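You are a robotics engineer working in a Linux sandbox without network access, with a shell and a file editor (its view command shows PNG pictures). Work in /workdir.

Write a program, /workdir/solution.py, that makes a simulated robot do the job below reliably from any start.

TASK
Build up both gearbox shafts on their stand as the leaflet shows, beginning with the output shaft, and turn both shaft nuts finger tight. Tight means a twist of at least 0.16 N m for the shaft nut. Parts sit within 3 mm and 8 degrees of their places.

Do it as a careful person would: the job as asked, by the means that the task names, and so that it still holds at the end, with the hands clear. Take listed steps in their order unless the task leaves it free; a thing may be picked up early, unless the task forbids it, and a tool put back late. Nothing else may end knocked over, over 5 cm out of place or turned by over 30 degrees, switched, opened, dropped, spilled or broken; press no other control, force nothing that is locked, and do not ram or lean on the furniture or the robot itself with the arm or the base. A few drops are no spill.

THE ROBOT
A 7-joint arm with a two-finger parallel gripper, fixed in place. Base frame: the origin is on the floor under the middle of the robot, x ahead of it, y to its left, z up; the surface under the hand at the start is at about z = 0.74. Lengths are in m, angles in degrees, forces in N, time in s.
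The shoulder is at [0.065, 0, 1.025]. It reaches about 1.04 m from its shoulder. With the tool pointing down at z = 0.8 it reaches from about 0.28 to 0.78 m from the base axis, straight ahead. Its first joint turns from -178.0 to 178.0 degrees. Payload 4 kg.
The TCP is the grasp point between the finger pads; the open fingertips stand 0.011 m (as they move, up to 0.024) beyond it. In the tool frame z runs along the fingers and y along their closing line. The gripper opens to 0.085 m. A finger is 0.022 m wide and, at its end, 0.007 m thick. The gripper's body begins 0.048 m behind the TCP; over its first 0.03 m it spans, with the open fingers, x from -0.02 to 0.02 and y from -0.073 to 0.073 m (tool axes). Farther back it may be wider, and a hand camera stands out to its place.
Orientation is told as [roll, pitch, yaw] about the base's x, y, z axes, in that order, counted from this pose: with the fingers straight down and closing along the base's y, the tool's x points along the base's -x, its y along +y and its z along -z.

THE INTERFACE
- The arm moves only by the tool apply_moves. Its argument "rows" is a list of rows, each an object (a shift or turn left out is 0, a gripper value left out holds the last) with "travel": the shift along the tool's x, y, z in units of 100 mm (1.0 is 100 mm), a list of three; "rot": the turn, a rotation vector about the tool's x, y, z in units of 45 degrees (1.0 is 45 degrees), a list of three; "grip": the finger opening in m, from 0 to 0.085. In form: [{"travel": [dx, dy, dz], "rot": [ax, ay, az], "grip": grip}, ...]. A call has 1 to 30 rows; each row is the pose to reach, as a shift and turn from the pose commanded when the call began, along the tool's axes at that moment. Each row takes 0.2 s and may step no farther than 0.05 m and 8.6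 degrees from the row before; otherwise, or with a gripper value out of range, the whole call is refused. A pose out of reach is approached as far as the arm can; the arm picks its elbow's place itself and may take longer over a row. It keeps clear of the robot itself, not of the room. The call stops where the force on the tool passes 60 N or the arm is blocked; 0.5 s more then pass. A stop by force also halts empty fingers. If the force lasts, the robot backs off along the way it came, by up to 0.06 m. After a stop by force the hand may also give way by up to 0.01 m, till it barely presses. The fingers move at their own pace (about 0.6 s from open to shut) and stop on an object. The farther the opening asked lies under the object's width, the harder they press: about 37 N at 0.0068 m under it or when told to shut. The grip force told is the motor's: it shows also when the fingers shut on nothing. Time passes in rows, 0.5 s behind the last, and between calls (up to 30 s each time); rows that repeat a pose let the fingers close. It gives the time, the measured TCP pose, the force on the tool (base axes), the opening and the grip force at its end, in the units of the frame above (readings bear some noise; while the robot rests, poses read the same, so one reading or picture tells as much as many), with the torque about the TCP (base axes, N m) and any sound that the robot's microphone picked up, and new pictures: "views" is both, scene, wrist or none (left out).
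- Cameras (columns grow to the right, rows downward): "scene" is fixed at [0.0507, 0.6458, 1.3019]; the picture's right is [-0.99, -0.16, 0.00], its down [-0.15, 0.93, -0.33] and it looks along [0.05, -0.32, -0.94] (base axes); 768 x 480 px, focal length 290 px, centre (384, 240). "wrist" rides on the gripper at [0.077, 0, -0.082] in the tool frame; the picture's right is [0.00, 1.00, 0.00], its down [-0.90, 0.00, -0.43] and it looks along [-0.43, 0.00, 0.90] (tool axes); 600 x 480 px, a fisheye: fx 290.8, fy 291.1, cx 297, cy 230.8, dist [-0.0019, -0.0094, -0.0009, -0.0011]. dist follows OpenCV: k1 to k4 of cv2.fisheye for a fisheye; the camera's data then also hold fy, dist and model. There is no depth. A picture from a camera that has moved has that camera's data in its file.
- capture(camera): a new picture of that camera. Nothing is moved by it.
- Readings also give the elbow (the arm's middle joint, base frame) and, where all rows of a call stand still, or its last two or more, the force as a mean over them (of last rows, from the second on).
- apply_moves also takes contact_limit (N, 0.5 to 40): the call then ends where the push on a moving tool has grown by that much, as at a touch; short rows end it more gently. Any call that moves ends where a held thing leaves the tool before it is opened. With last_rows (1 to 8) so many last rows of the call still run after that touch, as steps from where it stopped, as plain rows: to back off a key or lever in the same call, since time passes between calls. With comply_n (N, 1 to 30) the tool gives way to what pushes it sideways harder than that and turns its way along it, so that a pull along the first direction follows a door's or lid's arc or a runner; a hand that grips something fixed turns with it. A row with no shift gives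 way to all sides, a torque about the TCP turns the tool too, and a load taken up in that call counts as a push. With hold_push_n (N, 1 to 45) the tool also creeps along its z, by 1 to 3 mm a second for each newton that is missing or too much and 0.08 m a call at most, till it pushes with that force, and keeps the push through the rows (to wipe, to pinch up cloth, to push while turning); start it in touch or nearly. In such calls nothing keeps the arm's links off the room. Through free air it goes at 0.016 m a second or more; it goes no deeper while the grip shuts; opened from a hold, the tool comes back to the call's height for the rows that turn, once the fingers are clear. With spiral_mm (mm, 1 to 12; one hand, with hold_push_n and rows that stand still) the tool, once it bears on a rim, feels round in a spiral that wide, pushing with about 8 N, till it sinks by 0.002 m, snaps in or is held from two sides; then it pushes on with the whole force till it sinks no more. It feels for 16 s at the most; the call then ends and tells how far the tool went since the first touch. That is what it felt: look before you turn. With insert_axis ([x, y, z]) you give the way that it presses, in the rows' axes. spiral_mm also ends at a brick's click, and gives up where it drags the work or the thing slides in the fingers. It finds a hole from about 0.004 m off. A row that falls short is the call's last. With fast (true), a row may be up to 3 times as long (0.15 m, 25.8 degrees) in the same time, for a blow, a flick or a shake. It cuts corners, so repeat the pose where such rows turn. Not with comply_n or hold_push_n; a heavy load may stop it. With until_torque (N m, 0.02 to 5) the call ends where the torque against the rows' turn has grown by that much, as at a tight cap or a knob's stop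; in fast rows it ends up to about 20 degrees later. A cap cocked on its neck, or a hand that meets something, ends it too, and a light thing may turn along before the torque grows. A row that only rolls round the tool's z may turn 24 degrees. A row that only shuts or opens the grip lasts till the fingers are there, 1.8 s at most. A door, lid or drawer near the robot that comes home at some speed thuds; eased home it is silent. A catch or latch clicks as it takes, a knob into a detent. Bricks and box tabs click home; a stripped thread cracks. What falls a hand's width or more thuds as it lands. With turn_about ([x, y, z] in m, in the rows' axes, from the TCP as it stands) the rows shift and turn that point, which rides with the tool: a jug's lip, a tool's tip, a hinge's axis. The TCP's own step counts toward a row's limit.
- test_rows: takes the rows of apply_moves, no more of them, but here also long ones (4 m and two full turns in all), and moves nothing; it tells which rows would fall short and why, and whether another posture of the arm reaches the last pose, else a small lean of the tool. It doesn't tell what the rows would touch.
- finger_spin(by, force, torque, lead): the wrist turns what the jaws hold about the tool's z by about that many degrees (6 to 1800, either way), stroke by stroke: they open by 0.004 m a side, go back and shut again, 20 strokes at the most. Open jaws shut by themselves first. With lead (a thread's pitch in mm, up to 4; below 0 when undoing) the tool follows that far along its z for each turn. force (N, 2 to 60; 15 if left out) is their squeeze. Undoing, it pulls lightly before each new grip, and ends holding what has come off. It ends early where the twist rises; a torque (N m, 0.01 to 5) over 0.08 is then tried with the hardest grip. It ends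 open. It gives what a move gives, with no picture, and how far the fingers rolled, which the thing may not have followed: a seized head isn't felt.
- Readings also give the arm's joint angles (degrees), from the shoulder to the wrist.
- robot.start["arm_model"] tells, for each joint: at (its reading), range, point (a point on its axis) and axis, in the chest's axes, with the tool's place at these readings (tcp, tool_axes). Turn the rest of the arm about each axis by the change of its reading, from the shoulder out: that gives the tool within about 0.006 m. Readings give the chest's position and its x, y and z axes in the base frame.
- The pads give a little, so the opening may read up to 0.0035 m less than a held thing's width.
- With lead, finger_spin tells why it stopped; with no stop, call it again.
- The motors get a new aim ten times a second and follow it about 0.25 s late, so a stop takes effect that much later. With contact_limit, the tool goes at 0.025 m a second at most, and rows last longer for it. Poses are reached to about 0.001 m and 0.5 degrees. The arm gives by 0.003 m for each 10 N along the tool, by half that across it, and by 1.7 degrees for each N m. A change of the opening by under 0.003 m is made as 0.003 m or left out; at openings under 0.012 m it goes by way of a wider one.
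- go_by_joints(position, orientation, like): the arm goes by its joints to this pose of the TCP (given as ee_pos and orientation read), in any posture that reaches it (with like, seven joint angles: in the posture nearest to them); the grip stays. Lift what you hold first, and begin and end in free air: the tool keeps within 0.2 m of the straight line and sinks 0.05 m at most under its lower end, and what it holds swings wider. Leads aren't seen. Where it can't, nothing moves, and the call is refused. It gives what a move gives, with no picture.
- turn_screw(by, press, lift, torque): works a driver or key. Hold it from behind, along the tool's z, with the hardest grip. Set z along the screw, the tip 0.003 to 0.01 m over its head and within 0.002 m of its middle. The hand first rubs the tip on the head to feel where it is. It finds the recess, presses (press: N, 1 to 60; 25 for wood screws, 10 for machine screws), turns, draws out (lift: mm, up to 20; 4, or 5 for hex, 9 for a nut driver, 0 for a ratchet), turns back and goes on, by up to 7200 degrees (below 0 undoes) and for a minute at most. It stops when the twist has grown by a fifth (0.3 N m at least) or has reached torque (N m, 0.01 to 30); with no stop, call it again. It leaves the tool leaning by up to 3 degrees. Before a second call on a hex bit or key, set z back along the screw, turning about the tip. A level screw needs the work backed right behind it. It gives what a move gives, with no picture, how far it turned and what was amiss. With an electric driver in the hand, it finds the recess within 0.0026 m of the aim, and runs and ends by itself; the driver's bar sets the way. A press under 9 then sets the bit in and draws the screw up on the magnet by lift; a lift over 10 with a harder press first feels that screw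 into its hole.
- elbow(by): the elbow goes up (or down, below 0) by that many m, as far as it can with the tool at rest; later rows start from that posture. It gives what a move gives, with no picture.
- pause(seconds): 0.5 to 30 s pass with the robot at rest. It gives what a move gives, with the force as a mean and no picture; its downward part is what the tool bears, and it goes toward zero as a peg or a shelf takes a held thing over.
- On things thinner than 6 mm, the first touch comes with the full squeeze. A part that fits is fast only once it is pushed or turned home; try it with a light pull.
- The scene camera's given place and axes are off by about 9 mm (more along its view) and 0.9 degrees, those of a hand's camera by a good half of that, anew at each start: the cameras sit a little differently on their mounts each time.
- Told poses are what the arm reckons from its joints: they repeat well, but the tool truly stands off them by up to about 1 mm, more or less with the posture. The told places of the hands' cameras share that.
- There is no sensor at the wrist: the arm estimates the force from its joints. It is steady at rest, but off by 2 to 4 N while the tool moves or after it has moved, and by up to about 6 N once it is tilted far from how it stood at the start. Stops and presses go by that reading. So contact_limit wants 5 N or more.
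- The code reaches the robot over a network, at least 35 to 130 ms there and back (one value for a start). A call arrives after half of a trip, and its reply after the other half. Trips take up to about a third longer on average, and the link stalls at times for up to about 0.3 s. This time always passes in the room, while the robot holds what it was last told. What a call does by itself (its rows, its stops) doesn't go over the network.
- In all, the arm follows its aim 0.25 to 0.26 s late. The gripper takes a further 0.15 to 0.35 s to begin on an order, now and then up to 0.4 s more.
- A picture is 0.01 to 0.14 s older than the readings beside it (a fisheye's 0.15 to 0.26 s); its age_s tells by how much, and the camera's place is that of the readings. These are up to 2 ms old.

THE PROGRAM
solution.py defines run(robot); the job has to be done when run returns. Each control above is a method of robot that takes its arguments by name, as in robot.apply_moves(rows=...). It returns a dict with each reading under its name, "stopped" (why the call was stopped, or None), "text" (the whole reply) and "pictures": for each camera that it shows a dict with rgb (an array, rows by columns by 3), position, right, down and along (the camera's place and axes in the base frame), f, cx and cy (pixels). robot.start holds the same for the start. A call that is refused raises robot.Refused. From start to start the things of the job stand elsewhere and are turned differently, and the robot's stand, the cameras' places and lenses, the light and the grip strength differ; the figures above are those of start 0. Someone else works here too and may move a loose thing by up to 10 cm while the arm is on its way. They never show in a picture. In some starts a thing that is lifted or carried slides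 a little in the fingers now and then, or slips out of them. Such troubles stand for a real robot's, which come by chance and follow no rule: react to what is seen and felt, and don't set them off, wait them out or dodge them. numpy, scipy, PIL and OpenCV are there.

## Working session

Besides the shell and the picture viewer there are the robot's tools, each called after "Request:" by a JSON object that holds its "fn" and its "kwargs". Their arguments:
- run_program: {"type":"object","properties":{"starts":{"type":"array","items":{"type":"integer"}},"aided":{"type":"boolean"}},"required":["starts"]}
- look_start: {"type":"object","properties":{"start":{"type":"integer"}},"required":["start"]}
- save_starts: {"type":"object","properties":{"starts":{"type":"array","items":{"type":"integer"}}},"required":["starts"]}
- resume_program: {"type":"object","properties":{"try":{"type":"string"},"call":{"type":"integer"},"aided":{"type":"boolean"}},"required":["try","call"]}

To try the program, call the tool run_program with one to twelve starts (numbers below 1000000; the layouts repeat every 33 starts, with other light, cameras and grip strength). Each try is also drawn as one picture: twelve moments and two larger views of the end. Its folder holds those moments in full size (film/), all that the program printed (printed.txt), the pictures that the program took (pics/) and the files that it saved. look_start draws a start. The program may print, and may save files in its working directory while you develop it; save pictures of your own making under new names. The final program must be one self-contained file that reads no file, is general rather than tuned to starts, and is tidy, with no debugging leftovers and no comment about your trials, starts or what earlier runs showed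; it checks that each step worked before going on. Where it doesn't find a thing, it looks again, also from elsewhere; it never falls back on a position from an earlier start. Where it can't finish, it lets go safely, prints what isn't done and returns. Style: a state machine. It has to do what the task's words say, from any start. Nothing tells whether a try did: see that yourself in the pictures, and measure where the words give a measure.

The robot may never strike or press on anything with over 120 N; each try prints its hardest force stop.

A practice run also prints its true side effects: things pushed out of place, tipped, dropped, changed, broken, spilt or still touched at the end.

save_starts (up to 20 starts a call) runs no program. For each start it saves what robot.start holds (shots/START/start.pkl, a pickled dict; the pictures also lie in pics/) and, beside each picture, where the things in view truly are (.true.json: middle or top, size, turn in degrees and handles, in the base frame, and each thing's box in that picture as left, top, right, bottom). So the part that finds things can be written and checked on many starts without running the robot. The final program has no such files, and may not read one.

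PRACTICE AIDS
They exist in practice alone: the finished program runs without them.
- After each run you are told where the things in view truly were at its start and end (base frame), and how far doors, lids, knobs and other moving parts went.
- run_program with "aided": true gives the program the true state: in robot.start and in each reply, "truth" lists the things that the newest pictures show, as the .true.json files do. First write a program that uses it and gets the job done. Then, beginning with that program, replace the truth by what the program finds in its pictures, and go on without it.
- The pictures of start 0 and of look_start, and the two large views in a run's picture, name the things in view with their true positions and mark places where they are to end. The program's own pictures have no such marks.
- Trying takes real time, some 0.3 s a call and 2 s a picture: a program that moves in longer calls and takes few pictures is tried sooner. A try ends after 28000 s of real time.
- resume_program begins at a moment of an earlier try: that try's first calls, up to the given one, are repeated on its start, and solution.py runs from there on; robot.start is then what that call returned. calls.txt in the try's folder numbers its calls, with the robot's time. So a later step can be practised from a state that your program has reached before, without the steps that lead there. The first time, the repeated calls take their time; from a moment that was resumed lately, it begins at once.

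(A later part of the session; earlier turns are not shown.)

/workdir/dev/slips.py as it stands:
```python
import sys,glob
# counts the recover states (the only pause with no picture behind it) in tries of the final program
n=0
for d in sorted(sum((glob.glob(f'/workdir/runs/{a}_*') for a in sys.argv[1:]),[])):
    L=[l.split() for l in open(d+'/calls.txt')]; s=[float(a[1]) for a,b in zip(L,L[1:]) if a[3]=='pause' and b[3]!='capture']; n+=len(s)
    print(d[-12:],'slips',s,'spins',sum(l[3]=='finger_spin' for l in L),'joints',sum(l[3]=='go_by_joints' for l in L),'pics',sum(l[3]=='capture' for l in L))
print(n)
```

```bash
cd /workdir && python dev/slips.py 026 027; cmp solution.py data/final_026.py
```

```text
026_start111 slips [] spins 4 joints 1 pics 88
026_start112 slips [274.5, 771.5] spins 4 joints 1 pics 102
026_start113 slips [] spins 4 joints 1 pics 94
026_start114 slips [] spins 4 joints 1 pics 84
026_start115 slips [158.5, 283.7] spins 4 joints 1 pics 100
026_start116 slips [] spins 4 joints 1 pics 84
026_start117 slips [] spins 4 joints 1 pics 84
026_start118 slips [380.8, 778.3, 932.2] spins 4 joints 1 pics 116
026_start119 slips [93.4, 159.0, 696.4, 790.8, 846.4, 948.9, 1077.9] spins 4 joints 1 pics 135
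026_start120 slips [670.3] spins 4 joints 1 pics 92
026_start121 slips [89.2] spins 4 joints 1 pics 100
027_start122 slips [] spins 4 joints 1 pics 90
027_start123 slips [] spins 4 joints 1 pics 88
027_start124 slips [835.5] spins 4 joints 1 pics 94
027_start125 slips [297.4, 400.1, 813.1] spins 4 joints 1 pics 109
027_start126 slips [292.3, 357.4, 750.9, 806.6, 1087.6, 1180.2] spins 4 joints 1 pics 140
027_start127 slips [279.6, 373.4] spins 4 joints 1 pics 108
027_start128 slips [] spins 4 joints 1 pics 84
027_start129 slips [] spins 4 joints 1 pics 105
027_start130 slips [101.6, 756.5, 1033.7] spins 4 joints 1 pics 116
027_start131 slips [] spins 4 joints 1 pics 84
027_start132 slips [] spins 4 joints 1 pics 84
31
```

```bash
cd /workdir && cmp solution.py data/final_026.py && echo same && python -m py_compile solution.py && echo compiles && wc -l solution.py && grep -nE "open\(|np\.load|pickle|imwrite|\.save\(|truth|imread" solution.py; grep -nE "^(import|from) " solution.py; ls -dt */ | head
```

```text
same
compiles
1522 solution.py
11:import collections
12:import contextlib
13:import copy
14:import itertools
16:import cv2
17:import numpy as np
18:from scipy.spatial.transform import Rotation
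__pycache__/
runs/
dev/
data/
src/
pics/
shots/
start0/
```

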